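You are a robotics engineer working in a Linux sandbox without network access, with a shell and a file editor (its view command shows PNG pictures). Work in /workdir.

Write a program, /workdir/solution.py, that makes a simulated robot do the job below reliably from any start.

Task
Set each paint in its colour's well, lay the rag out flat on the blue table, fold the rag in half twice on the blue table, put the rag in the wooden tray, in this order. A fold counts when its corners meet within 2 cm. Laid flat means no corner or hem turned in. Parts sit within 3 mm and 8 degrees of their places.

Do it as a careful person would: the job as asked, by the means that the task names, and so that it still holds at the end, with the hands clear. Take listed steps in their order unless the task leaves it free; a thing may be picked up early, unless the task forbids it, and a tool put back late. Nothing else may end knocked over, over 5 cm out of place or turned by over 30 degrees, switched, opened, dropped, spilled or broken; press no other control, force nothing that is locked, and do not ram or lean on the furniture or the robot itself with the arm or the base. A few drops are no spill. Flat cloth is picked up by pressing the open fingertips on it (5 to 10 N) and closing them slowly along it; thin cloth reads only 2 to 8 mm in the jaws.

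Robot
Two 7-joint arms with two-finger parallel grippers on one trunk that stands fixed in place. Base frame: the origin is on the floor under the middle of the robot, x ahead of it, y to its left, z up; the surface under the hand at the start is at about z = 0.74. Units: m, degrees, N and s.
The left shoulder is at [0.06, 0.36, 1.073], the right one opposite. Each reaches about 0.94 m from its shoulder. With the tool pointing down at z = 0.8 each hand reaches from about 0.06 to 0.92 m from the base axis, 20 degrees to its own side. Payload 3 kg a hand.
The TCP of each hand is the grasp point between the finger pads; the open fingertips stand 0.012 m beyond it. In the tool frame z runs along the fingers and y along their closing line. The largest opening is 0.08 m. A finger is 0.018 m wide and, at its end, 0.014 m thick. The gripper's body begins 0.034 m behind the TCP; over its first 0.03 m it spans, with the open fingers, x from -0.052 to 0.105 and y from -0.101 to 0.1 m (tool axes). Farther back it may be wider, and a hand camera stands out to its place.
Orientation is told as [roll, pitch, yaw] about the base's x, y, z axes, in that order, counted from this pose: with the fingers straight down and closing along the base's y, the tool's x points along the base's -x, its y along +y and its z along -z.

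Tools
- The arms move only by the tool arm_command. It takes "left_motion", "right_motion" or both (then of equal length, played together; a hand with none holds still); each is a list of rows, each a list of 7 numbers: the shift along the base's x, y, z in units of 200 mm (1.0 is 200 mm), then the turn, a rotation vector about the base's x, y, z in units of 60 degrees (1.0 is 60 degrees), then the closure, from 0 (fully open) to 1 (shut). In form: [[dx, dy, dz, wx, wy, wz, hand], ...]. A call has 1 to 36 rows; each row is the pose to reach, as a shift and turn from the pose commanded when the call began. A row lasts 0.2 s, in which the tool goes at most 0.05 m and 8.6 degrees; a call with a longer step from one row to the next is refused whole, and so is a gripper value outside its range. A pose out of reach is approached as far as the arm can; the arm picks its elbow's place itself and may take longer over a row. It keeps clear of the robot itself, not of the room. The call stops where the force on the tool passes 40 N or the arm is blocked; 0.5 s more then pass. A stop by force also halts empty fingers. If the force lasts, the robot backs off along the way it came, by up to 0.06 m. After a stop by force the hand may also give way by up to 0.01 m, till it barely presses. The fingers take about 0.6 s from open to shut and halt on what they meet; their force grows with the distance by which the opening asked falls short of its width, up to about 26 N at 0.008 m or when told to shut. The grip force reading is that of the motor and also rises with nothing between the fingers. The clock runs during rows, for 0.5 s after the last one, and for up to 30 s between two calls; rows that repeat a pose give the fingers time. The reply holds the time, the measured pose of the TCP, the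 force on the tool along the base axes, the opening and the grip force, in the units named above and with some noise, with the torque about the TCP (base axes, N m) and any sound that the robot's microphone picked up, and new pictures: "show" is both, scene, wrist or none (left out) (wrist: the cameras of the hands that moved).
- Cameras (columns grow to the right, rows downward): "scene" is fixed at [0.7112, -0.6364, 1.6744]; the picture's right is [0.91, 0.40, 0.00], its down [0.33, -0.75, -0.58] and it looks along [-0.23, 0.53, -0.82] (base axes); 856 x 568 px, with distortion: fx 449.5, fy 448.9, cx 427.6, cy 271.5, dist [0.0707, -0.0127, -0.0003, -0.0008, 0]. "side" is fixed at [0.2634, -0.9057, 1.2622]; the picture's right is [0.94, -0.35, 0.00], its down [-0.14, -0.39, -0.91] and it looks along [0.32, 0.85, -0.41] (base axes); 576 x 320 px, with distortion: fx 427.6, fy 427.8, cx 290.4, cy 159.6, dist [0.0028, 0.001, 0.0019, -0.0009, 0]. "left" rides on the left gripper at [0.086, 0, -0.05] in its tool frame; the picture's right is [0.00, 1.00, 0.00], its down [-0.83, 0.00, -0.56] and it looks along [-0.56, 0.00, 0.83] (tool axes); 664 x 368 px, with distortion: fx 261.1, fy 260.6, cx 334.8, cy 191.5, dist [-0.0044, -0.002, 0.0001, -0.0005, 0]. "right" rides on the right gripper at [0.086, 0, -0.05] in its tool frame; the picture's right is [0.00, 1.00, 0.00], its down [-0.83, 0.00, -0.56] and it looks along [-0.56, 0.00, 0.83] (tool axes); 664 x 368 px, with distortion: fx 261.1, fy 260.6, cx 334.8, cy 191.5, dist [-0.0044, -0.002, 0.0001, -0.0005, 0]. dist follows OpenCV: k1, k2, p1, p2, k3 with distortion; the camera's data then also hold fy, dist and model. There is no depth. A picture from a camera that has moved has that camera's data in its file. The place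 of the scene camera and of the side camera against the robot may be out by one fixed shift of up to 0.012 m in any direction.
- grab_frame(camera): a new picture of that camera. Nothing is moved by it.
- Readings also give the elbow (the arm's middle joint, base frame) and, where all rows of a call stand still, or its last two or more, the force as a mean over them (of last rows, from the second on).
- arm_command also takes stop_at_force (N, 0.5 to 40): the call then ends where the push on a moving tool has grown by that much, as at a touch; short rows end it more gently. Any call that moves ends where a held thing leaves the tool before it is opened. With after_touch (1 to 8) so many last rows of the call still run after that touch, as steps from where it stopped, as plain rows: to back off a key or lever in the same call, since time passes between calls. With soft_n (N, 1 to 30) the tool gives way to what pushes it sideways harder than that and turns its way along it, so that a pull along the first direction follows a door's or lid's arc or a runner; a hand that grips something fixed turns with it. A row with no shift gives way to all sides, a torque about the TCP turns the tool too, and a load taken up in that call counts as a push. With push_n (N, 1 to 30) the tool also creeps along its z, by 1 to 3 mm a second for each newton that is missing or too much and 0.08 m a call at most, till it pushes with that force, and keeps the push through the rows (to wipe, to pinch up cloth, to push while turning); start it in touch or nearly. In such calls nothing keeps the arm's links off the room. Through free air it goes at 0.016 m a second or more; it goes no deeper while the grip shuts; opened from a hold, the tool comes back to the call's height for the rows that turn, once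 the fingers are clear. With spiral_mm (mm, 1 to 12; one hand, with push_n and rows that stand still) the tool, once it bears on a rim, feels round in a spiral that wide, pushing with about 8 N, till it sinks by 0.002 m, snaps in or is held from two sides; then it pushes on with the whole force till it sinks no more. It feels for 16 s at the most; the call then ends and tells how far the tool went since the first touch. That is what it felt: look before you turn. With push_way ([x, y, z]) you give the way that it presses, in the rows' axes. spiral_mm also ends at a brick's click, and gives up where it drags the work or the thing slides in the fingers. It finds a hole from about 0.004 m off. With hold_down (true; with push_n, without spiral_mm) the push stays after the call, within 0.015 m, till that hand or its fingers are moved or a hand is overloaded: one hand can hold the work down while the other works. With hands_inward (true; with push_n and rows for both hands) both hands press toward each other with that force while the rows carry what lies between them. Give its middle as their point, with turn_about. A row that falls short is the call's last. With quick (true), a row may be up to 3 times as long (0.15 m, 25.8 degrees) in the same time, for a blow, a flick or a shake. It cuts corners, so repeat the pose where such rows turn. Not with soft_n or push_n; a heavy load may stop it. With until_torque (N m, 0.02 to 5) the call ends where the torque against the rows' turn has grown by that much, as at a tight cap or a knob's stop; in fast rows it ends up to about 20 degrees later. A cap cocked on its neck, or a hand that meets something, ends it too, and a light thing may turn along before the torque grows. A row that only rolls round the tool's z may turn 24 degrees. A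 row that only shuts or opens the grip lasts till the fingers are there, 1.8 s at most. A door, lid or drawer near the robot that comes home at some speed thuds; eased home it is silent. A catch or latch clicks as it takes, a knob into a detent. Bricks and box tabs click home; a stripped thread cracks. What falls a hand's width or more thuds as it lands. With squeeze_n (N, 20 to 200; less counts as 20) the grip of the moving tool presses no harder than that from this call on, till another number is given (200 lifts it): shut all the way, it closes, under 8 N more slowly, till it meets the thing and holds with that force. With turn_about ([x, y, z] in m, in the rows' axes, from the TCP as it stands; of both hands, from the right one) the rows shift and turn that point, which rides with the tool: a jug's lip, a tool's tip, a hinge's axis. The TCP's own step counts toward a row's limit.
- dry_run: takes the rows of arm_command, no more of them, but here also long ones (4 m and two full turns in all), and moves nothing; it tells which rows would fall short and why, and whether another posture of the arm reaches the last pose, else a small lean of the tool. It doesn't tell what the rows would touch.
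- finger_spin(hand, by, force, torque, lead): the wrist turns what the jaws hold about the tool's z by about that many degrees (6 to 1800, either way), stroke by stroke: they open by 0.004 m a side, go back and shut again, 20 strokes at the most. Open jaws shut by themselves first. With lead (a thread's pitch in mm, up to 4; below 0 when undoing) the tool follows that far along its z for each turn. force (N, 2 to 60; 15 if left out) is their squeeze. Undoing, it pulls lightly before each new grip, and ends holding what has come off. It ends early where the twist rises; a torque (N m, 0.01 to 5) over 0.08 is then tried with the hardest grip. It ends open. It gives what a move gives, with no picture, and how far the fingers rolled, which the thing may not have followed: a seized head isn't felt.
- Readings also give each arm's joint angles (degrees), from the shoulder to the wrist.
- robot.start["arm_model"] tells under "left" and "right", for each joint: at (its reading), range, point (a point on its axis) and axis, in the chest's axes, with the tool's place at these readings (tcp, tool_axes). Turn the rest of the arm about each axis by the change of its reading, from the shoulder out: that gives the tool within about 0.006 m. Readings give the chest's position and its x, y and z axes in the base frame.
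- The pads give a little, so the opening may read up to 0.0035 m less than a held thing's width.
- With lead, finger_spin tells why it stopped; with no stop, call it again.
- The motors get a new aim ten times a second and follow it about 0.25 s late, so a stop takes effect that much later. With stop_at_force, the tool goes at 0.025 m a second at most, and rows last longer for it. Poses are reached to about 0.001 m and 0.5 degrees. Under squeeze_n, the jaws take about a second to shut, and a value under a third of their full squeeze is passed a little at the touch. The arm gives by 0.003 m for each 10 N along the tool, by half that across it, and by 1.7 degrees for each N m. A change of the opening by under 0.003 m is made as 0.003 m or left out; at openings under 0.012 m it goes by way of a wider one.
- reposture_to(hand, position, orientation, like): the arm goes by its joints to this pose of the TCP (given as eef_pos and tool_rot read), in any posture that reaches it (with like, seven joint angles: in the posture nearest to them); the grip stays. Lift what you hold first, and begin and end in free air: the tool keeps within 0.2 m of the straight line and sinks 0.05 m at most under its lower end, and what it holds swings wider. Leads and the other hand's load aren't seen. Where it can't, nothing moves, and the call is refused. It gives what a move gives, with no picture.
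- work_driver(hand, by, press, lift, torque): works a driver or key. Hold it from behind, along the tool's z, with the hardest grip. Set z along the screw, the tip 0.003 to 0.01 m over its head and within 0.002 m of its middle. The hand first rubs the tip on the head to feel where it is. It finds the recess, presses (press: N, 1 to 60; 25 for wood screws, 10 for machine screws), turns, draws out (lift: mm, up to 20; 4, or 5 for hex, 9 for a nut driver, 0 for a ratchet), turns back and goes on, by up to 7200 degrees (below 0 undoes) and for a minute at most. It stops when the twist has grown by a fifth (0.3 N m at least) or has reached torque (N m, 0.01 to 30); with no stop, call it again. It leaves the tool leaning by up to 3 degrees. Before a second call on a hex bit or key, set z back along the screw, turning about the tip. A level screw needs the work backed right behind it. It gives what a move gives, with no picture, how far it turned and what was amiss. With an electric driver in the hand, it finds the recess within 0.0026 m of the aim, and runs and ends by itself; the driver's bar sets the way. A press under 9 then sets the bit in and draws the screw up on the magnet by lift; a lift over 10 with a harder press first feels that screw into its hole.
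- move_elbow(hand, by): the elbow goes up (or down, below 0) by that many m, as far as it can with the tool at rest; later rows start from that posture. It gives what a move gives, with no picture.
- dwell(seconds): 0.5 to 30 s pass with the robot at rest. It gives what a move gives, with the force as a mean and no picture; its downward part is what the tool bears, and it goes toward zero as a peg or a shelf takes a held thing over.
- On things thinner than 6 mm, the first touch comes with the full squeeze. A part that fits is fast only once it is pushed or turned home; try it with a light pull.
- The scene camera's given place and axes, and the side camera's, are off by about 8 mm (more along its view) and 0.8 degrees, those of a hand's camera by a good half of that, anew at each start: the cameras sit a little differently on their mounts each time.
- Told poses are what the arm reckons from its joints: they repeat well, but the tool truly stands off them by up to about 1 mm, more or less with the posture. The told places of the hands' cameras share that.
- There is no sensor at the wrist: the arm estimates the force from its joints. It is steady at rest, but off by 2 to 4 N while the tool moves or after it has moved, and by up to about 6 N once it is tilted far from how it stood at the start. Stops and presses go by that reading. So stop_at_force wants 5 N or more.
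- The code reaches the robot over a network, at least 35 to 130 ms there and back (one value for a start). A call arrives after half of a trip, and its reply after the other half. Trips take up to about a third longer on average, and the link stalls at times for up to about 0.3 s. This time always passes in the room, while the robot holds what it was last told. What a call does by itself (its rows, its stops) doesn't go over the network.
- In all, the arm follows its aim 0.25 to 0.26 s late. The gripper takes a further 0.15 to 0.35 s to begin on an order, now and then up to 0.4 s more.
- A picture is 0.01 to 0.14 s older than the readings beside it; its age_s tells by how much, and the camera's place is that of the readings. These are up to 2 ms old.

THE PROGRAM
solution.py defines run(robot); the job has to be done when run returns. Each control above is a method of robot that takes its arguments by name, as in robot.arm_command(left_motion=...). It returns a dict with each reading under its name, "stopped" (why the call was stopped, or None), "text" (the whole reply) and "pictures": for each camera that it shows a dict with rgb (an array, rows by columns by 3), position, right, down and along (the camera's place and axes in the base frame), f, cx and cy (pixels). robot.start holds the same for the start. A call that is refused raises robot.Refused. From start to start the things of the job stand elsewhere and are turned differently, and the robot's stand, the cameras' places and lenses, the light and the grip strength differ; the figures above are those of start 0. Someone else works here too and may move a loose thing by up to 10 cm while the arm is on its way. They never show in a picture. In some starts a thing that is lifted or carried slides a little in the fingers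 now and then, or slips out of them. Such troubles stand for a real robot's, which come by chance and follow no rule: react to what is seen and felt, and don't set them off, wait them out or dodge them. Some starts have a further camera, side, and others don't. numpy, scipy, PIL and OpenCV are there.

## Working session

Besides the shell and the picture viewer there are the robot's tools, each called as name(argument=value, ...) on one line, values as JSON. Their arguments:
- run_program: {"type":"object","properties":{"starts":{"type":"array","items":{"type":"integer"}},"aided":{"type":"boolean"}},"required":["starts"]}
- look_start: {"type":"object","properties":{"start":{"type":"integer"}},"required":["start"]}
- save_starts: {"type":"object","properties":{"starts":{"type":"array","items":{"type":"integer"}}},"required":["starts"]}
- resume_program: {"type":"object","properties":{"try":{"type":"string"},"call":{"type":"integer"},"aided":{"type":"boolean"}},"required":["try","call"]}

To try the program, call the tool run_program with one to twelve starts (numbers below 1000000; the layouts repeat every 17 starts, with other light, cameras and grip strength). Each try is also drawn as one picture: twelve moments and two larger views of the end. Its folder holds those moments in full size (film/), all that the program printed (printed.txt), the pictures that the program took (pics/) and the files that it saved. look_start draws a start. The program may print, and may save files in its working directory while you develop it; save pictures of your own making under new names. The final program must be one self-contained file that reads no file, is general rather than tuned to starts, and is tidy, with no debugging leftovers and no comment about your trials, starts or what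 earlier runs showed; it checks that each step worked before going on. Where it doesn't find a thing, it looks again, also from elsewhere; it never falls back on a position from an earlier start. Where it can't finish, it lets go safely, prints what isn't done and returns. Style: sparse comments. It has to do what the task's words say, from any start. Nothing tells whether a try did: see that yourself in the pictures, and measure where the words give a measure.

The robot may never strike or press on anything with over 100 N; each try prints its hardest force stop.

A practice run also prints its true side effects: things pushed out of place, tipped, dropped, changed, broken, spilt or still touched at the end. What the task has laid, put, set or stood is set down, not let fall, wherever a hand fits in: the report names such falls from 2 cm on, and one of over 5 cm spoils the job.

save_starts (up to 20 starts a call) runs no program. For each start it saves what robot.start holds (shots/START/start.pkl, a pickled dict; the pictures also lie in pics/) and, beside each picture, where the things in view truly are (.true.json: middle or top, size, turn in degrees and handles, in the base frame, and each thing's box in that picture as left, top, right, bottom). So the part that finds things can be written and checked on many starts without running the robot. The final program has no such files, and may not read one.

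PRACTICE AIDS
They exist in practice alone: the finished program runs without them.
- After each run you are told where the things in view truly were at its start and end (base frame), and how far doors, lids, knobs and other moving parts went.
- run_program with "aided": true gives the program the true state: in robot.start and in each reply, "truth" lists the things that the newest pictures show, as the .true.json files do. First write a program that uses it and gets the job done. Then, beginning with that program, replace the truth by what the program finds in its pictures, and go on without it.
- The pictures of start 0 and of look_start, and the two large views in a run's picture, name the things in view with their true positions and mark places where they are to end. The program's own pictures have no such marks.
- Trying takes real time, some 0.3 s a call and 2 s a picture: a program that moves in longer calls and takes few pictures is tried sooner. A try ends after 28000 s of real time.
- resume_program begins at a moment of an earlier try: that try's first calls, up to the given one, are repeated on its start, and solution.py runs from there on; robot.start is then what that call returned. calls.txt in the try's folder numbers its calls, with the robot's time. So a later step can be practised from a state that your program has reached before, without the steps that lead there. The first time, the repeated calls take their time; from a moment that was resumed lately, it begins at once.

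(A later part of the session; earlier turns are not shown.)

View /workdir/dev/s_flat.png

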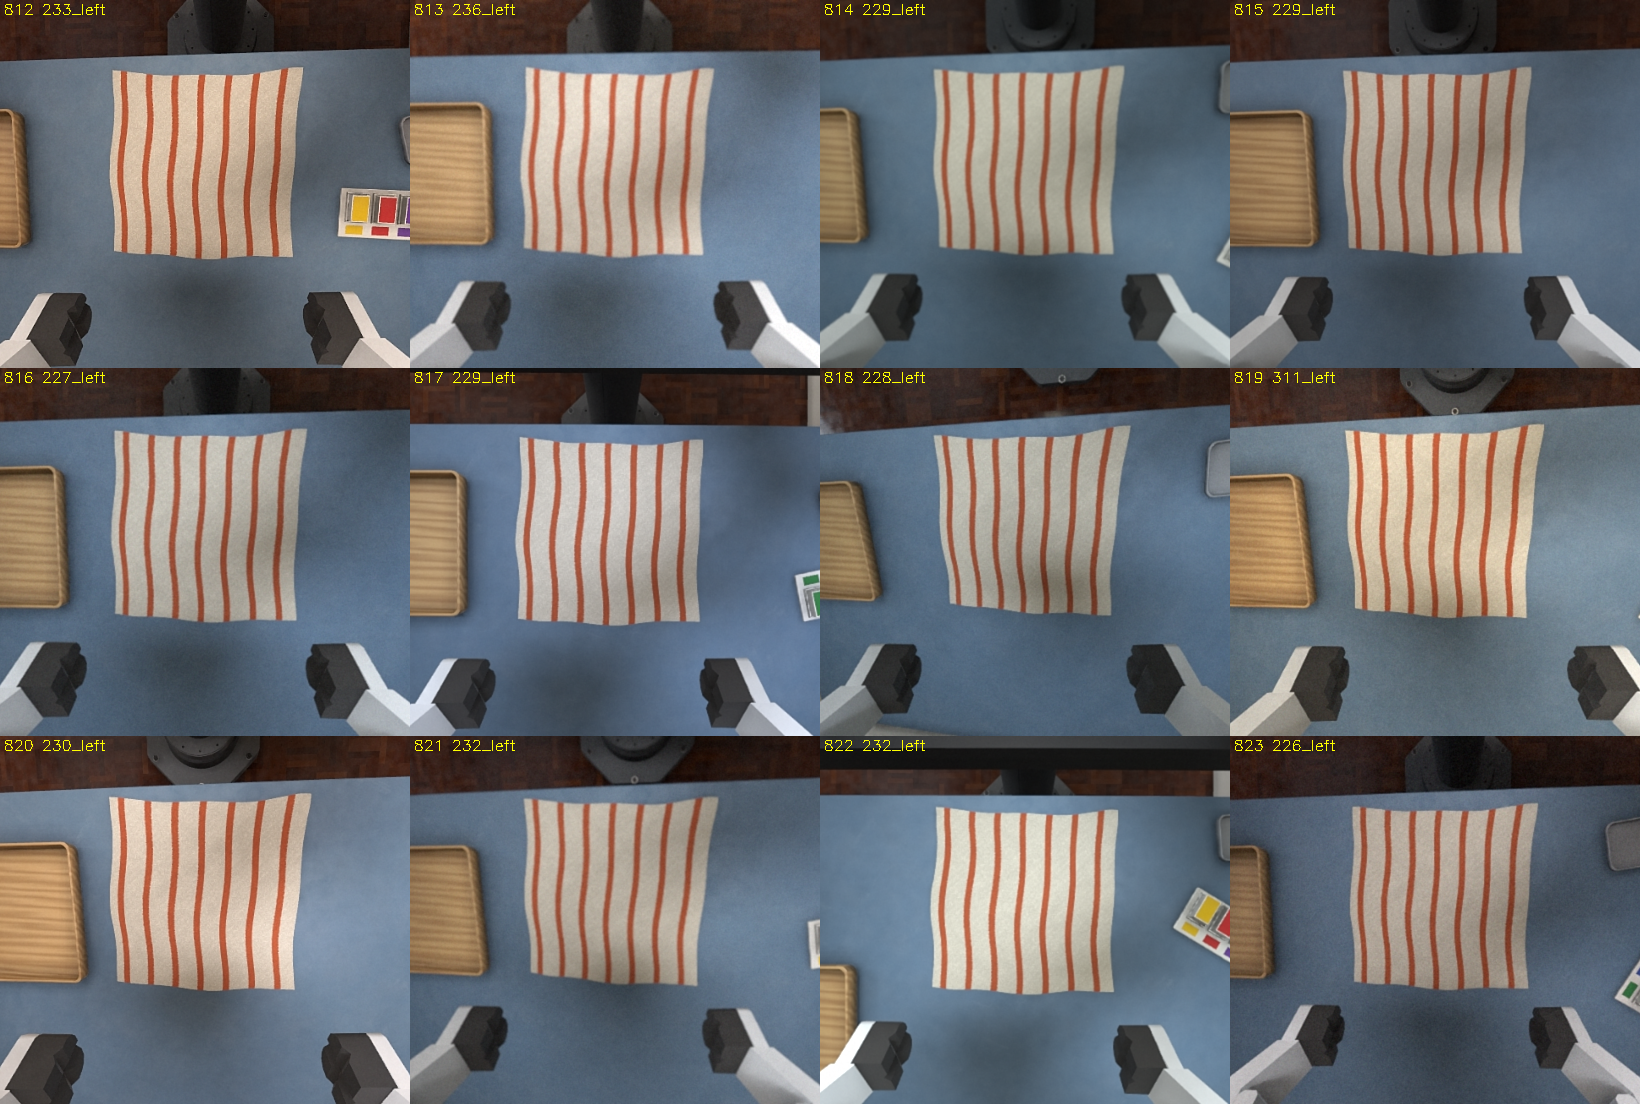

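View /workdir/dev/s_f1.png

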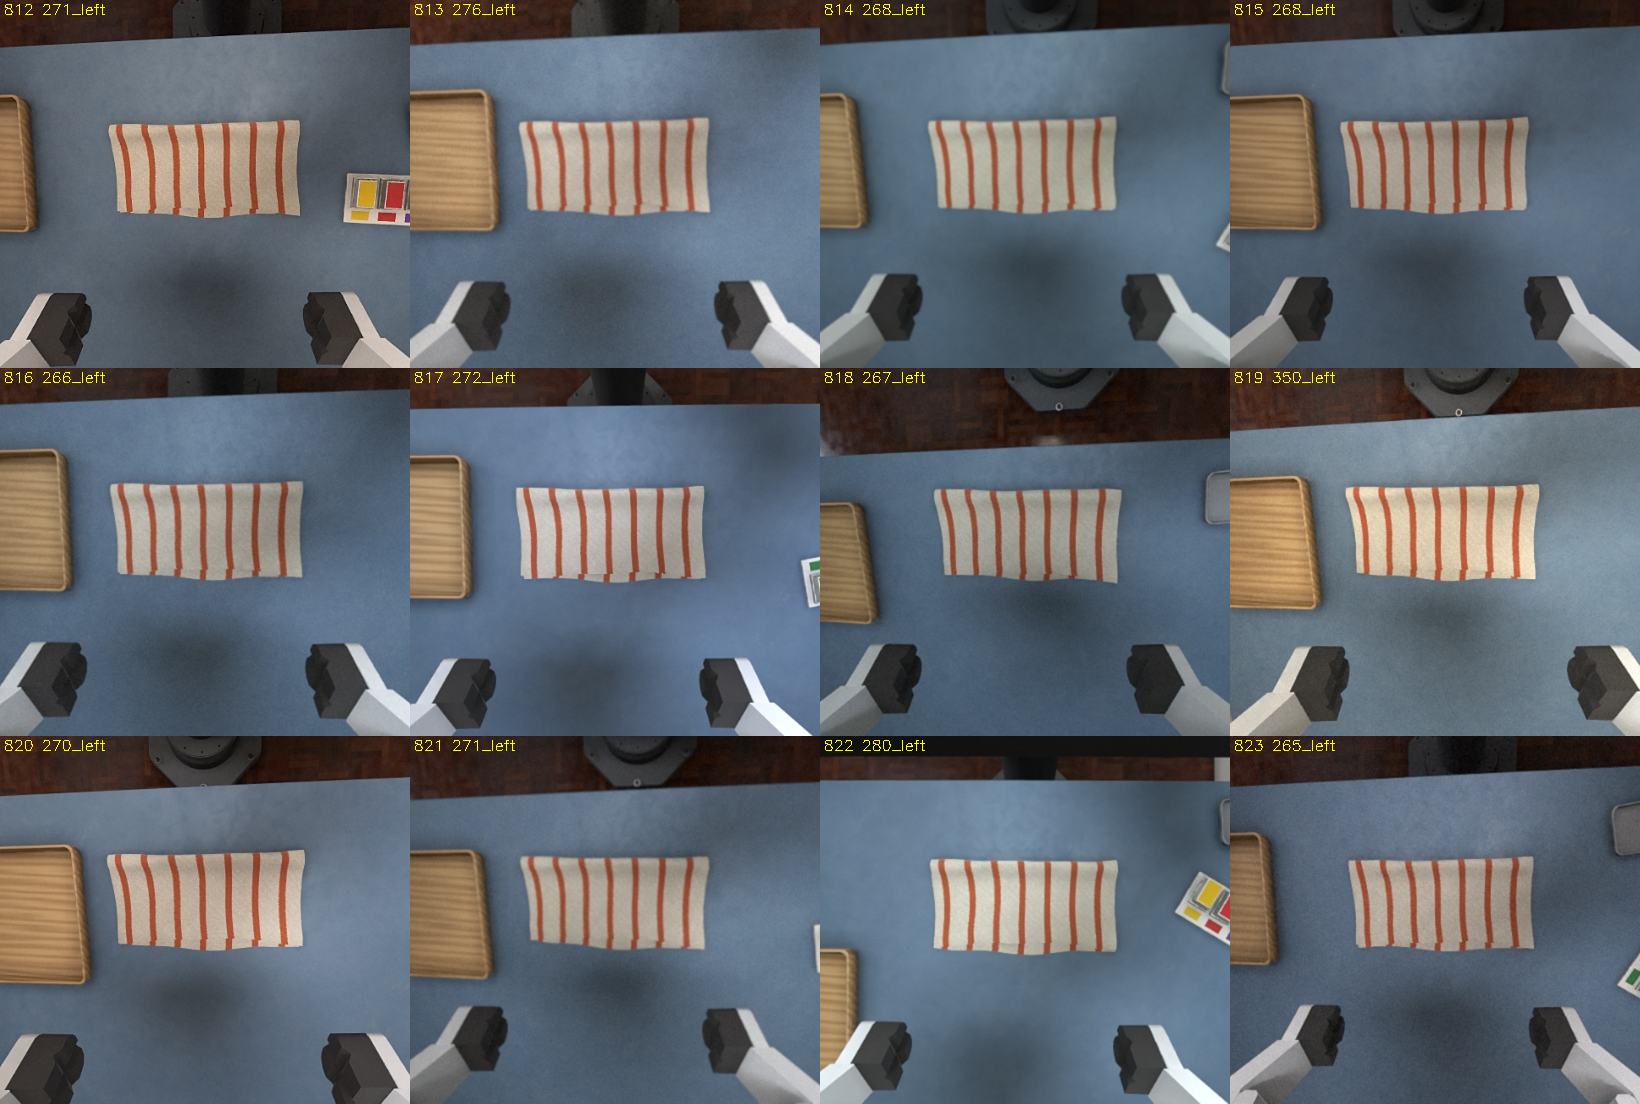

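View /workdir/dev/s_pal.png

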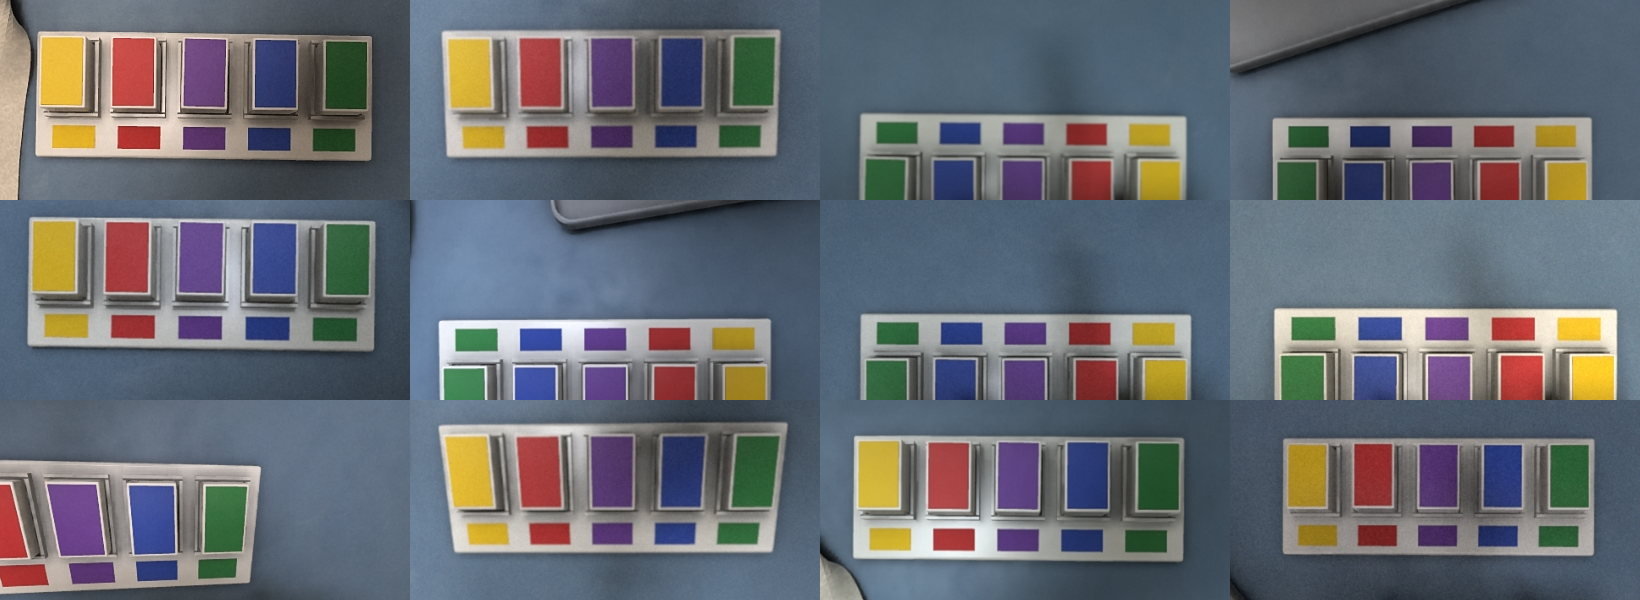

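```bash
cd /workdir; sed -n 1,330p src/cloth.py
```

```text
RIM_GRIP = (0.116, 0.766)
TRAY_SPOTS = np.array([[0.58, -0.1], [0.58, -0.4], [0.75, -0.2], [0.45, -0.2], [0.58, 0.1]])
RAG_SPOTS = np.array([[0.58, 0.1], [0.72, 0.15], [0.45, 0.1], [0.58, -0.15], [0.58, 0.35]])
LEANING_REACH = 0.845
GRIP_SPOT = np.array([0.008, 0.756])
CRAMPED_EDGE = 0.28
CORNER_OVERHANG = 0.031
# Where the held hem is aimed, counted from the far one, in the first and the second fold: each hand's x, then y.
ALLOWANCES = ((-0.002, -0.0025, 0.002), (-0.0095, 0.0005, -0.006))
CRAMPED_ALLOWANCES = ((0.005, 0.004, 0.0015), (-0.004, 0.0025, -0.007))
LEFT_INSETS = (0.035, 0.06, 0.045)
SCOOP_POSTURE = [30, 15, 15, 130, -140, 25, 70]
SCOOP_SWINGS = (42, 38, 34, 30, 27, 24, 22, 20, 19, 18, 17, 15)


def closing(side, angle=0.0, pitch=0.0, swing=0.0):
    """Axes that close along a bearing, with the camera on its 'left' or 'right' side."""
    return tipped(facing(angle - 90 * SIDE[side], pitch), angle, swing)


def by_tip(tip, axes, opening=None):
    return tip - FINGERTIP * axes[:, 2], axes, opening


def upright_reach(hand, spot):
    return stretch(hand, at(spot, 0.75), closing(hand)) < FULL_STRETCH - 0.004


def nearer_hand(spot):
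    return 'left' if spot[1] > 0 else 'right'


def beyond_reach(spot):
    """How far a spot lies past what either hand can touch when it leans."""
    return max(np.linalg.norm(spot - SHOULDER[nearer_hand(spot)][:2]) - LEANING_REACH, 0)


class Tray:
    """The wooden tray, slid by its rim with the right hand; angle is the bearing of that rim."""

    def __init__(self, rig):
        self.rig = rig
        self.middle = TRAY_SPOTS[0]
        self.angle = -90.0
        self.home = None
        self.find()

    def find(self):
        self.rig.stand_aside('left')
        for spot in [self.middle, *TRAY_SPOTS]:
            for _ in range(2):
                view = self.rig.look('right', spot, 0.4, 0)
                found = Plan(view, RIM_Z).tray()
                if not found:
                    break
                self.middle = found[0]
                self.angle += wrap(found[1] - self.angle, 90)
                if np.linalg.norm(self.middle - spot) < 0.08:
                    return view
                spot = self.middle
        raise Trouble("the wooden tray wasn't found")

    def hand_pose(self, middle, angle, rise=0.0):
        return at(middle + RIM_GRIP[0] * way(angle), RIM_GRIP[1] + rise), facing(angle + 90), None

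    def slide(self, goal, angle):
        rig = self.rig
        for _ in range(5):
            self.find()
            if np.linalg.norm(self.middle - goal) < 0.02 and abs(self.angle - angle) < 8:
                return
            rig.travel('right', *self.hand_pose(self.middle, self.angle, 0.034)[:2], 0.04)
            if rig.move(right=self.hand_pose(self.middle, self.angle), stop_at_force=8):
                rig.grip(['right'], 0, rest=2, squeeze_n=60)
                if rig.gap('right') > 0.001:
                    self.home = self.home or (self.middle, self.angle)
                    rig.move(right=self.hand_pose(goal, angle, 0.001), step=0.025, rest=1)
                    self.middle, self.angle = goal, angle
            rig.grip(['right'], 0.035, rest=1)
            rig.shift(['right'], [0, 0, 0.08])
        raise Trouble("the wooden tray couldn't be slid")


class Folder:
    """Lays the rag flat, folds it twice and puts it in the tray.

    Hems are slid over the table's near edge, where the fingers can take all layers by their faces.
    """

    def __init__(self, rig):
        self.rig = rig
        self.palette = self.tray = self.rag = self.edge = self.end = self.lane = None
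        self.overhang, self.allowances = 0.023, ALLOWANCES

    def make_room(self):
        """Finds the table's near edge and a lane to work in, and slides the tray to the table's right end."""
        rig = self.rig
        self.tray = Tray(rig)
        self.end = end = self.table_limit('right', 1, [(self.tray.middle[0], y) for y in (-0.42, -0.65, -0.2)], 0.4)
        rig.stand_aside('right')
        self.lane = max(min(np.clip(0, end + 0.48, end + 0.58), self.palette.border()[:, 1].min() - 0.2), end + 0.46)
        self.edge = self.table_limit('left', 0, [(x, self.lane) for x in (0.42, 0.28, 0.6)], 0.4)
        self.edge = self.table_limit('left', 0, [(self.edge + d, self.lane) for d in (0, 0.04)], 0.2)
        log('N table', I(self.edge), 'lane', I(self.lane), 'end', I(end))
        x = max(self.edge + 0.21, 0.5)
        if self.edge < CRAMPED_EDGE:
            # Close to the robot's body the fingers come in steeply, and a drooping hem would buckle on them.
            x, self.overhang, self.allowances = self.edge + 0.42, 0.018, CRAMPED_ALLOWANCES
        self.tray.slide(np.array([x, end + 0.14]), -90.0)

    def table_limit(self, hand, axis, spots, height):
        for spot in spots:
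            limit = Plan(self.rig.look(hand, np.array(spot), height, 0), TABLE_Z).table_limit(axis)
            if limit is not None and abs(limit - spot[axis]) < 0.7 * height:
                return limit
        raise Trouble("the table's edge wasn't found")

    def look(self, spot=None, height=0.46):
        """The outline of the part of the rag that lies on the table."""
        for spot in [self.rag.middle if spot is None else spot, *RAG_SPOTS]:
            for _ in range(3):
                hand = 'left' if spot[1] > self.lane - 0.25 else 'right'
                self.rig.stand_aside(OTHER[hand])
                plan = Plan(self.rig.look(hand, spot, height, 0), RAG_Z)
                mask = plan.rag([self.palette.border()])
                if not mask.any():
                    break
                self.rag = plan.outline(mask)
                if self.rag:
                    return self.rag
                spot, height = plan.grid[mask].mean(0) + [0.02, 0], min(height + 0.06, 0.56)
        raise Trouble("the rag wasn't found")

    def touch(self, hand, point, axes):
        """Lowers the fingertips until they feel the table."""
        for _ in range(3):
            self.rig.move(**{hand: (point - [0, 0, 0.008], axes, None)}, stop_at_force=6)
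            if self.rig.place(hand)[2] < point[2] + 0.009 + 0.02 * np.linalg.norm(axes[:2, 2]):
                return
        raise Trouble('the fingertips met something above the table')

    def stand(self, left, right, opening, push, angle=0.0):
        """Sets the fingertips of both hands on the cloth."""
        rig, poses = self.rig, {}
        if left[1] - right[1] < 0.17:
            raise Trouble('the rag is too bunched up for two hands')
        for hand, spot in zip(HANDS, (left, right)):
            # Near the body an upright hand would be in line with its forearm, where the wrist jerks.
            axes = closing(hand, angle, 0, np.interp(spot[0], (0.35, 0.45), (-14, 0)))
            out = 0.006 * unit(spot - SHOULDER[hand][:2])
            poses[hand] = by_tip(at(spot, 0.741), within_reach(hand, at(spot + out, 0.745), axes))[:2]
            if rig.place(hand)[2] < 0.84:
                rig.move(**{hand: (at(rig.place(hand), 0.86), None, None)})
        rig.move(**{h: (at(p[:2] + 0.03 * SIDE[h] * way(angle + 90), 0.86), a, opening) for h, (p, a) in poses.items()})
        for hand in HANDS:
            rig.raise_elbow(hand)
        rig.move(**{h: [(at(p, z), a, opening) for z in (0.81, 0.775)] for h, (p, a) in poses.items()}, rest=1)
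        for hand in HANDS:
            self.touch(hand, *poses[hand])
        rig.shift(HANDS, [1e-5, 0, 0], rest=1, push_n=push, push_way=DOWN)

    def drag(self, starts, ends):
        """Slides two spots of the cloth along the table under shut fingertips."""
        rig = self.rig
        self.stand(*starts, 0.0, 4)
        goals = {h: (rig.place(h) + at(b - a, 0), None, None) for h, a, b in zip(HANDS, starts, ends)}
        rig.move(**goals, step=0.015, count=4, rest=2, push_n=4, push_way=DOWN)
        rig.shift(HANDS, [0, 0, 0.06], step=0.02)

    def push(self, start, end, axes, opening, turn=0.0, hand='right', spread=0.0):
        """Slides, turns or spreads the cloth under the fingertips of one hand."""
        rig = self.rig
        rig.stand_aside(OTHER[hand])
        point = by_tip(at(start, 0.741), axes)[0]
        rig.travel(hand, at(point, 0.785), axes, opening)
        self.touch(hand, point, axes)
        turned = Rotation.from_euler('z', turn, degrees=True).as_matrix() @ axes
        goal = rig.place(hand) + at(end - start, -0.0005)
        rig.move(**{hand: (goal, turned, opening + spread)}, step=0.012, count=3, rest=1, push_n=4, push_way=DOWN)
        rig.shift([hand], [0, 0, 0.06], step=0.02)

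    def pull(self, start, end):
        """Draws one spot of the cloth along with the nearer hand."""
        def farther(hand):
            return max((p - SHOULDER[hand][:2] for p in (start, end)), key=np.linalg.norm)
        hand = min(HANDS, key=lambda h: np.linalg.norm(farther(h)))
        out = farther(hand)
        spot = SHOULDER[hand][:2] + out + 0.012 * unit(out)
        self.push(start, end, within_reach(hand, at(spot, 0.745), facing(bearing(out) - 60 * SIDE[hand])), 0.0, 0, hand)

    def draw_on_table(self):
        """Draws the rag off the near edge and into the lane."""
        rag = self.look(self.rag.middle if self.rag else RAG_SPOTS[0])
        for _ in range(3):
            shift = np.array([0.08 * (rag.points[:, 0].min() < self.edge + 0.004), max(self.lane - 0.05 - rag.middle[1], 0)])
            if shift.max() < 0.07:
                return
            self.pull(rag.middle, rag.middle + shift)
            rag = self.look(rag.middle + shift)

    def draw_near(self):
        """Brings the far corners within reach of the upright hands."""
        for _ in range(6):
            for hand, toward, inset in (('right', -110, (-0.03, 0.02)), ('left', 180, (-0.07, -0.025))):
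                corner = self.rag.corner(45 * SIDE[hand])
                grip = corner - [0.018, 0.012 * SIDE[hand]]
                far = next((d for d in np.arange(0, 0.25, 0.005) if upright_reach(hand, grip + d * way(toward))), 0.25)
                if far:
                    spot = min(np.linspace(corner + inset, self.rag.middle, 10), key=beyond_reach)
                    shift = (far + 0.015) * way(toward)
                    self.pull(spot, spot + np.maximum(shift, [self.edge + 0.07 - self.rag.middle[0], -1]))
                    self.look()
                    break
            else:
                return
        raise Trouble("the rag couldn't be brought within reach")

    def let_go(self):
        """Opens the hands and lifts them clear."""
        self.rig.grip(HANDS, 0.044, count=2, rest=1)
        self.rig.shift(HANDS, [0, 0, 0.07], step=0.02)

    def carry_hem(self, stations, **options):
        """Moves both hands through (middle, bearing, width, height)."""
        return self.rig.move(**{h: [(at(middle + SIDE[h] * width / 2 * way(angle + 90), z), closing(h, angle), None)
                                    for middle, angle, width, z in stations] for h in HANDS}, **options)

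    def shake_out(self):
        """Hangs the rag up by its far corners and lays it down from the near hem on."""
        rig = self.rig
        left, right = self.rag.corner(45), self.rag.corner(-45)
        angle = bearing(left - right) - 90
        left, right = left + [-0.018, -0.012] @ frame(angle), right + [-0.018, 0.012] @ frame(angle)
        self.stand(left, right, 0.044, 7, angle)
        rig.shift(HANDS, [1e-5, 0, 0], 0.013, count=6, push_n=7)
        rig.grip(HANDS, 0, rest=2, push_n=7, squeeze_n=26)
        if rig.holds(HANDS):
            hem = np.array([max(np.clip(self.edge + 0.08, 0.4, 0.535), self.edge + 0.035), self.lane])
            width = RAG_SIZE - 0.026
            start = np.r_[(left + right) / 2, angle, np.linalg.norm(left - right)]
            stations = []
            for share, back, z in ((0, 0.005, 0.79), (0.1, 0.05, 0.92), (0.4, 0.06, 1.052), (1, 0, 1.072)):
                now = start + share * (np.r_[hem - [0.03, 0], 0, width] - start)
                stations.append((now[:2] - back * way(now[2]), now[2], now[3], z))
            self.carry_hem(stations, step=0.03, rest=3)
            self.carry_hem([(hem + [x, 0], 0, width, z) for x, z in (
                (-0.02, 1.052), (0.06, 0.952), (0.2, 0.83), (0.26, 0.78), (0.295, 0.759))], step=0.025, rest=1)
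            self.rag.middle = hem + [RAG_SIZE / 2, 0]
        self.let_go()

    def spread(self):
        """Tows a side hem to its place in the lane, which opens the pleats, then draws the corners to theirs."""
        x = np.clip(0.5, self.edge + 0.025, self.edge + 0.07)
        middle = np.array([x + RAG_SIZE / 2, self.lane])
        for side in (-1, 1):
            across = self.rag.points[np.abs(self.rag.points[:, 0] - self.rag.middle[0]) < 0.004]
            spot, goal = extreme(across, 90 * side) - [0, 0.025 * side], middle + [0, 0.135 * side]
            if side * (goal[1] - spot[1]) > 0.04:
                self.pull(spot, goal)
                self.look(middle + [0.02, 0])
        for corners, outward in (([0, 1], [[-1, 1], [-1, -1]]), ([3, 2], [[1, 1], [1, -1]])):
            spots = self.rag.corners()[corners] - 0.02 * np.array(outward)
            self.drag(spots, middle + (RAG_SIZE / 2 - 0.02) * np.array(outward))
            self.look(middle)

    def drag_hem(self, x, inset):
        """Draws the near hem straight and square to a line."""
        near = self.rag.corners()[:2]
        half = min(np.linalg.norm(near[0] - near[1]) + 0.008, RAG_SIZE - 0.001) / 2
        insets = np.array([[inset, -0.018], [inset, 0.018]])
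        y = self.rag.corners()[:, 1].mean()
        self.drag(near + insets, [[x, y + half], [x, y - half]] + insets)
        self.rag.middle = np.array([x + RAG_SIZE / 2, y])

    def smooth(self, corners, diagonal):
        """Draws two opposite corners apart."""
        ends = self.rag.corners()[corners]
        apart = np.outer([1, -1], unit(ends[0] - ends[1]))
        gain = np.clip(diagonal - np.linalg.norm(ends[0] - ends[1]), 0.004, 0.04)
        self.drag(ends - 0.02 * apart, ends + (gain / 2 - 0.02) * apart)

    def flaw(self):
        """A spot just inside a turned-in corner or a tuck in a hem, and the bearing out from it."""
        for out in self.rag.heading(0) + np.array([45, -45, 135, -135]):
            width, spot = self.rag.tip(out)
            if width > 0.021:
                return spot - (0.018 + width / 2) * way(out), out
        depth, spot, angle = self.rag.dent()
        out = self.rag.heading(angle) + 90 * np.sign((spot - self.rag.middle) @ way(angle + 90))
        return (spot - 0.025 * way(out), out) if depth > 0.0035 else None

    def iron(self):
        """Sweeps flaws out with one fingertip while the other, a little lower, pins the cloth."""
        for _ in range(3):
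            flaw = self.flaw()
            log('N flaw', flaw)
            if not flaw:
                return
            start, out = flaw
            end, hand = start + 0.031 * way(out), nearer_hand(start)
            axes = within_reach(hand, at(end + 0.01 * unit(end), 0.745), tipped(closing(hand, wrap(out, 180)), out, 2))
            self.push(start, end, axes, 0.0, 0, hand, 0.056)
            self.look()

    def lies_flat(self, slack):
        """Whether the outline is a full square, with no corner or hem missing."""
        corners = self.rag.corners()
        sides = np.roll(corners, -1, 0) - corners
        lengths = np.linalg.norm(sides, axis=1)
        inside = [(self.rag.points - c) @ way(bearing(side) + 90) for c, side in zip(corners, sides)]
        return (np.abs(lengths - RAG_SIZE).max() < slack and np.min(inside, 0).max() < slack
                and self.rag.area > RAG_SIZE * (RAG_SIZE - slack))

    def lay_flat(self, folded):
        """Spreads the rag on the table; where layers lie on each other, it is hung up first."""
        self.draw_on_table()
        for attempt in range(5):
            if attempt == 3 or ((folded or attempt) and not self.lies_flat(0.04)):
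                self.draw_near()
                self.shake_out()
                self.draw_on_table()
            self.spread()
            if self.lies_flat(0.04):
                self.drag_hem(max(self.rag.corners()[:2, 0].mean() - 0.05, self.edge + 0.018), 0.03)
                for corners, diagonal in (([3, 1], 0.456), ([0, 2], 0.448)):
                    self.look()
                    self.smooth(corners, diagonal)
                self.look()
```

```bash
cd /workdir; sed -n 330,700p src/cloth.py; cat src/main.py
```

```text
                self.look()
                self.iron()
                if self.lies_flat(0.014):
                    return
        raise Trouble("the rag doesn't lie flat")

    def in_reach(self, poses):
        motion = {h + '_motion': self.rig.motion(h, [p[h] for p in poses]) for h in poses[0]}
        return 'short' not in self.rig.robot.dry_run(**motion)['text']

    def follow(self, poses, **options):
        return self.rig.move(**{h: [p[h] for p in poses] for h in poses[0]}, **options)

    def scoop(self, spots, overhangs, thickness, least_gap, pitch=0.0, angle=0.0):
        """Takes the overhanging cloth by its faces, at spots on the table's edge; angle points into the table."""
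        rig = self.rig

        def pose(hand, x, z, opening, swing, apart=0.0):
            """Places the lower fingertip; x counts from the table's edge and z from its top."""
            x, z = (x, z) + opening / 2 * way(swing)
            return by_tip(at(spots[hand] + [x, SIDE[hand] * apart] @ frame(angle), TABLE_Z + z),
                          closing('left' if angle else hand, angle, pitch, swing), opening)

        def stroke(hand, low):
            depth, high = min(0.032, 0.078 * np.sin(np.radians(low)) - thickness), min(45, low + 12)
            outside, last = -overhangs[hand] - 0.012, max(0.001, 0.019 - overhangs[hand])
            under = min(-0.008, (depth - 0.008) * np.tan(np.radians(low)) - overhangs[hand])
            top = 0.009 + 0.0004 * (45 - high)
            return [pose(hand, *station) for station in (
                (outside, 0.04, 0.078, low), (outside, -depth, 0.078, low), (under, -depth, 0.078, low),
                (under, -0.004, 0.078, 0.7 * low + 0.3 * high), (0.7 * under + 0.3 * last, 0.006, 0.078, 0.3 * low + 0.7 * high),
                (last, top, 0.078, high), (last, top, 0.02, high))]
        inside = 0.05 if angle else 0.57 - self.edge
        ready = {h: pose(h, inside, 0.14, 0.066, 45, 0.05) for h in spots}
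        for hand in HANDS:
            rig.stand_aside(hand)
        self.follow([{h: pose(h, inside, 0.16, 0.066, 0, 0.05) for h in spots}])
        if not all(rig.reposture(h, *ready[h][:2], ORDINARY_POSTURE if angle else SCOOP_POSTURE) for h in spots):
            rig.clear_away()
            return False
        # The nearer the edge is to the robot's body, the less the fingers can swing and the shallower they reach.
        for low in SCOOP_SWINGS:
            path = [dict(zip(spots, step)) for step in zip(*(stroke(h, low) for h in spots))]
            if self.in_reach([{h: (p - [0, 0, 0.003], a, o) for h, (p, a, o) in step.items()} for step in path]):
                break
        else:
            raise Trouble("the hands can't get under the table's edge")
        log('N low', low, I(list(overhangs.values())))
        if (self.follow(path[:1]) and self.follow(path[1:3], step=0.018, rest=1)
                and self.follow(path[3:6], count=2) and self.follow(path[6:], count=11, rest=1)):
            rig.grip(spots, 0, rest=1, squeeze_n=26)
            if min(rig.gap(hand) for hand in spots) > least_gap:
                return True
            self.follow(path[:2:-1], count=4)
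        self.follow([path[1], path[0], ready], step=0.02)
        rig.clear_away()
        return False

    def far_corner(self, hand, view, near):
        """Where a close view shows the far corner on a hand's side; of several layers, the outermost hems count."""
        plan = Plan(view, RAG_Z)
        points = plan.grid[opened(plan.pale, 5) & (np.abs(plan.grid - near).max(-1) < 0.03)]
        if len(points) < 200:
            return near
        outward = np.array([1, SIDE[hand]])
        points = points[np.linalg.norm(points - extreme(points, bearing(outward)), axis=1) < 0.016]
        return outward * (outward * points).max(0)

    def align_cameras(self):
        """Makes the right camera agree with the left one on the far right corner."""
        rig, corner = self.rig, self.rag.corner(-45)
        rig.stand_aside('left')
        view = rig.look('right', corner - [0.06, 0], 0.14, 90, 10)
        off = corner - self.far_corner('right', view, corner)
        log('N align', I(off))
        if np.linalg.norm(off) < 0.015:
            rig.camera_error['right'][:3] += view.axes.T @ at(off, 0)

    def turn_over(self, overhangs, allowance, pitch, swing, guides=HANDS):
        """Lays the held hem on the far one; each hand watches the far corner on its side, and the guides steer sideways."""
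        rig = self.rig
        near = {h: self.rag.corner(135 * SIDE[h]) for h in HANDS}
        far = {h: self.rag.corner(45 * SIDE[h]) for h in HANDS}
        tips = {h: rig.place(h) + FINGERTIP * rig.axes(h)[:, 2] for h in HANDS}
        grips = {h: tip[1] for h, tip in tips.items()}
        # A grip that ended higher or farther out has less of the hem in the jaws.
        held = {h: overhangs[h] + (tips[h][::2] - [self.edge, 0] - GRIP_SPOT) @ [1, -1] for h in HANDS}
        # A far hem that is out of reach is towed nearer by the held one.
        tow = np.clip(far['right'][0] - max(0.69, self.edge + 0.205), 0, 0.12)
        far = {h: corner - [0.8 * tow, 0] for h, corner in far.items()}
        brink = dict.fromkeys(HANDS, self.edge)

        def carry(xs, y, stations, step=0.02):
            poses = [{h: by_tip([xs[h] + x, grips[h] + y, TABLE_Z + z], closing(h, 0, pitch, lean))
                      for h in HANDS} for x, z, lean in stations]
            return self.follow(poses, step=step, rest=1) and rig.holds(HANDS)

        def target():
            xs = {h: far[h][0] - held[h] + extra for h, extra in zip(HANDS, allowance)}
            return xs, allowance[2] + np.mean([far[h][1] - near[h][1] for h in guides])
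        if (carry(brink, 0, ((0.012 - 0.4 * tow, 0.052, 40), (0.06 - tow, 0.105, 22)))
                and carry(*target(), ((-0.176, 0.115, 10), (-0.116, 0.12, 0), (-0.061, 0.088, -18), (-0.034, 0.06, -swing)))):
            log('N guess', [I(c - [self.edge, 0]) for c in far.values()], 'near', [I(c[1]) for c in near.values()], 'held', I(list(held.values())))
            far = {h: self.far_corner(h, rig.view(h), corner) for h, corner in far.items()}
            log('N far', [I(c - [self.edge, 0]) for c in far.values()], I(list(overhangs.values())))
            self.rag.middle = far['right'] + [-0.08, (grips['left'] - grips['right']) / 2 + 0.02]
            if carry(*target(), ((-0.01, 0.036, -swing),), 0.012):
                rig.grip(HANDS, 0.04, count=2, rest=1)
                rig.shift(HANDS, [0.018, 0, 0.005], step=0.01)
                rig.shift(HANDS, [0, 0, 0.07], step=0.02)
                return True
        carry(brink, 0, ((0.06, 0.105, 22), (0.005, 0.025, 30)))
        rig.clear_away()
        return False

    def measures(self, width, length):
        """Whether the outline has the size of the folded rag; the folds' bulges add to it."""
        excess = np.sort(self.rag.size(self.rag.heading(0))) - [width, length]
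        return excess.min() > -0.02 and excess.max() < 0.028

    def overhangs(self, lengths):
        """How far each side of the cloth hangs over the near edge, told from its far corner."""
        return self.edge - (self.rag.corners()[[3, 2], 0] - lengths)

    def first_fold(self, left_inset):
        lengths = np.subtract(*self.rag.corners()[[[3, 2], [0, 1]], 0])
        self.drag_hem(self.edge - self.overhang, 0.05)
        for _ in range(3):
            corners, overhangs = self.look().corners(), self.overhangs(lengths)
            if np.abs(overhangs - self.overhang).max() < 0.35 * self.overhang:
                break
            spots = corners[:2] + [[0.05, -0.018], [0.05, 0.018]]
            self.drag(spots, spots + np.outer(np.clip(overhangs - self.overhang, -0.03, 0.03), [1, 0]))
        else:
            return False
        self.align_cameras()
        spots = {'left': (self.edge, corners[0, 1] - left_inset), 'right': (self.edge, corners[1, 1] + 0.013)}
        overhangs = dict(zip(HANDS, overhangs))
        if not (self.scoop(spots, overhangs, 0.005, 0.001) and self.turn_over(overhangs, self.allowances[0], 0, 30)):
            return False
        self.look()
        return self.measures(RAG_SIZE / 2, RAG_SIZE)

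    def second_fold(self):
        """Turns the strip end on, with its hems to the right, and folds it like the whole rag."""
        angle, middle = self.rag.heading(90), np.array([max(self.edge + 0.19, 0.5), self.lane])
        self.push(self.rag.middle, middle, facing(angle - 90), OPEN, -angle)
        for least_gap in (0.0022, 0.0022, 0.001):
            angle = self.look(middle).heading(0)
            if not self.measures(RAG_SIZE / 2, RAG_SIZE):
                break
            corners = self.rag.corners(angle)
            lengths, end = np.linalg.norm(corners[[3, 2]] - corners[:2], axis=1), corners[:2].mean(0)
            self.push(end + 0.06 * way(angle), np.array([self.edge - self.overhang + 0.06, self.lane]), facing(angle), OPEN, -angle)
            y = self.look([self.edge + 0.14, self.lane]).corner(-135)[1]
            left, right = self.overhangs(lengths)
            spots = {'left': (self.edge, y + 0.135), 'right': (self.edge, y + 0.015)}
            if (abs(right - self.overhang) < 0.012
                    and self.scoop(spots, {'left': 0.7 * left + 0.3 * right, 'right': right}, 0.006, least_gap, -12)
                    and self.turn_over({'left': left, 'right': right}, self.allowances[1], -12, 24, ['right'])):
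                self.look(height=0.32)
                return self.measures(RAG_SIZE / 2, RAG_SIZE / 2)
            spot = self.look().middle + [0.07, 0]
            self.push(spot, spot + [0.045, 0], facing(0), OPEN)
        return False

    def pick_brink(self):
        """A spot on the table's edge where the fingers can reach deep, and the bearing from it into the table."""
        if self.edge >= CRAMPED_EDGE:
            return np.array([self.edge, self.lane - 0.05]), 0.0
        self.rig.stand_aside('left')
        x = self.edge + 0.14
        return np.array([x, self.table_limit('right', 1, [(x, self.end + d) for d in (0, 0.04)], 0.2)]), 90.0

    def take_square(self, brink, inward):
        """Turns the loose corners to a spot on the table's edge and takes them there."""
        angle, middle = self.rag.heading(90) + 45, brink + 0.15 * way(inward)
        for _ in range(3):
            self.push(self.rag.middle, middle, facing(angle), 0.07, inward - angle)
            angle = self.look(middle, 0.32).heading(inward + 45) - 45
            if not self.measures(RAG_SIZE / 2, RAG_SIZE / 2):
                break
            spot = self.rag.corner(angle + 180) + 0.072 * way(angle)
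            self.push(spot, brink + (0.072 - CORNER_OVERHANG) * way(inward), facing(angle), 0.06, inward - angle)
            self.tray.find()
            inside, along = frame(inward) @ (self.look(brink + 0.08 * way(inward), 0.32).points - brink).T
            cut = along[inside < inside.min() + 0.004]
            spot = brink + (cut.min() + cut.max()) / 2 * way(inward + 90)
            if np.ptp(cut) > 0.03 and self.scoop({'right': spot}, {'right': CORNER_OVERHANG - 0.004}, 0.009, 0.001, 0, inward):
                return True
            angle = self.look().heading(inward + 45) - 45
        return False

    def lay_in_tray(self, inward):
        """Hangs the folded rag from its corner and lays it along the tray's diagonal."""
        rig, angle, side = self.rig, 135 + self.tray.angle, 'left' if inward else 'right'
        grip = rig.place('right')[:2]

        def carry(poses, step, rest=1):
            return rig.move(right=poses, step=step, rest=rest) and rig.holds(['right'])

        def over_tray(*stations):
            return [(at(self.tray.middle + x * way(angle), z), closing(side, angle, 0, lean), None) for x, z, lean in stations]
        lift = [(at(grip + x * way(inward), z), closing(side, inward, 0, lean), None)
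                for x, z, lean in ((0.005, 0.815, 45), (0.04, 0.915, 22), (0.12, 1.025, 0))]
        if carry(lift, 0.02) and carry(over_tray((0.11, 1.005, 0)), 0.025, 2):
            rig.raise_elbow('right')
            carry(over_tray((0.11, 0.957, 5), (0.04, 0.921, 20), (-0.03, 0.855, 27), (-0.08, 0.792, 27)), 0.015)
            rig.grip(['right'], 0.04, count=2, rest=1)
            rig.shift(['right'], at(-0.018 * way(angle), 0.006), step=0.01)
            rig.shift(['right'], [0, 0, 0.08], step=0.02)
            return True
        rig.clear_away()
        return False

    def in_tray(self):
        plan = Plan(self.tray.find(), 0.748)
        self.rag = plan.outline(plan.rag_on_wood())
        return bool(self.rag and self.measures(RAG_SIZE / 2, RAG_SIZE / 2)
                    and np.abs((self.rag.points - self.tray.middle) @ frame(self.tray.angle).T).max() < TRAY_SIZE / 2)

    def fold_and_stow(self, palette, done):
        """Begins again from the flat rag when a fold fails; done lists the steps that hold."""
        self.palette = palette
        self.make_room()
        for attempt, left_inset in enumerate(LEFT_INSETS):
            del done[1:]
            self.lay_flat(folded=attempt > 0)
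            done.append(STEPS[1])
            if self.first_fold(left_inset) and self.second_fold():
                done.append(STEPS[2])
                brink, inward = self.pick_brink()
                if self.take_square(brink, inward) and self.lay_in_tray(inward):
                    break
        else:
            raise Trouble("the rag didn't come through the folds and the carrying")
        if not self.in_tray():
            raise Trouble("the rag doesn't lie folded inside the tray")
        done.append(STEPS[3])


STEPS = ('set the paints in their wells', 'lay the rag flat', 'fold the rag twice', 'put the rag in the wooden tray')


def attempt(rig, work):
    try:
        work()
    except (Trouble, rig.robot.Refused) as trouble:
        print('Stopped:', trouble)
        log('TROUBLE', trouble)
        rig.clear_away()
        return False
    return True


def run(robot):
    rig, done = Rig(robot), []
    painter, folder = Painter(rig), Folder(rig)
    rig.stand_aside('right')
    if attempt(rig, painter.set_all):
        done.append(STEPS[0])
        attempt(rig, lambda: folder.fold_and_stow(painter.palette, done))
    if folder.tray and folder.tray.home and not attempt(rig, lambda: folder.tray.slide(*folder.tray.home)):
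        print("Not done: the wooden tray isn't back in its place")
    for hand in HANDS:
        rig.stand_aside(hand)
    missing = [step for step in STEPS if step not in done]
    print('Not done: ' + ', '.join(missing) if missing else 'Done')
```

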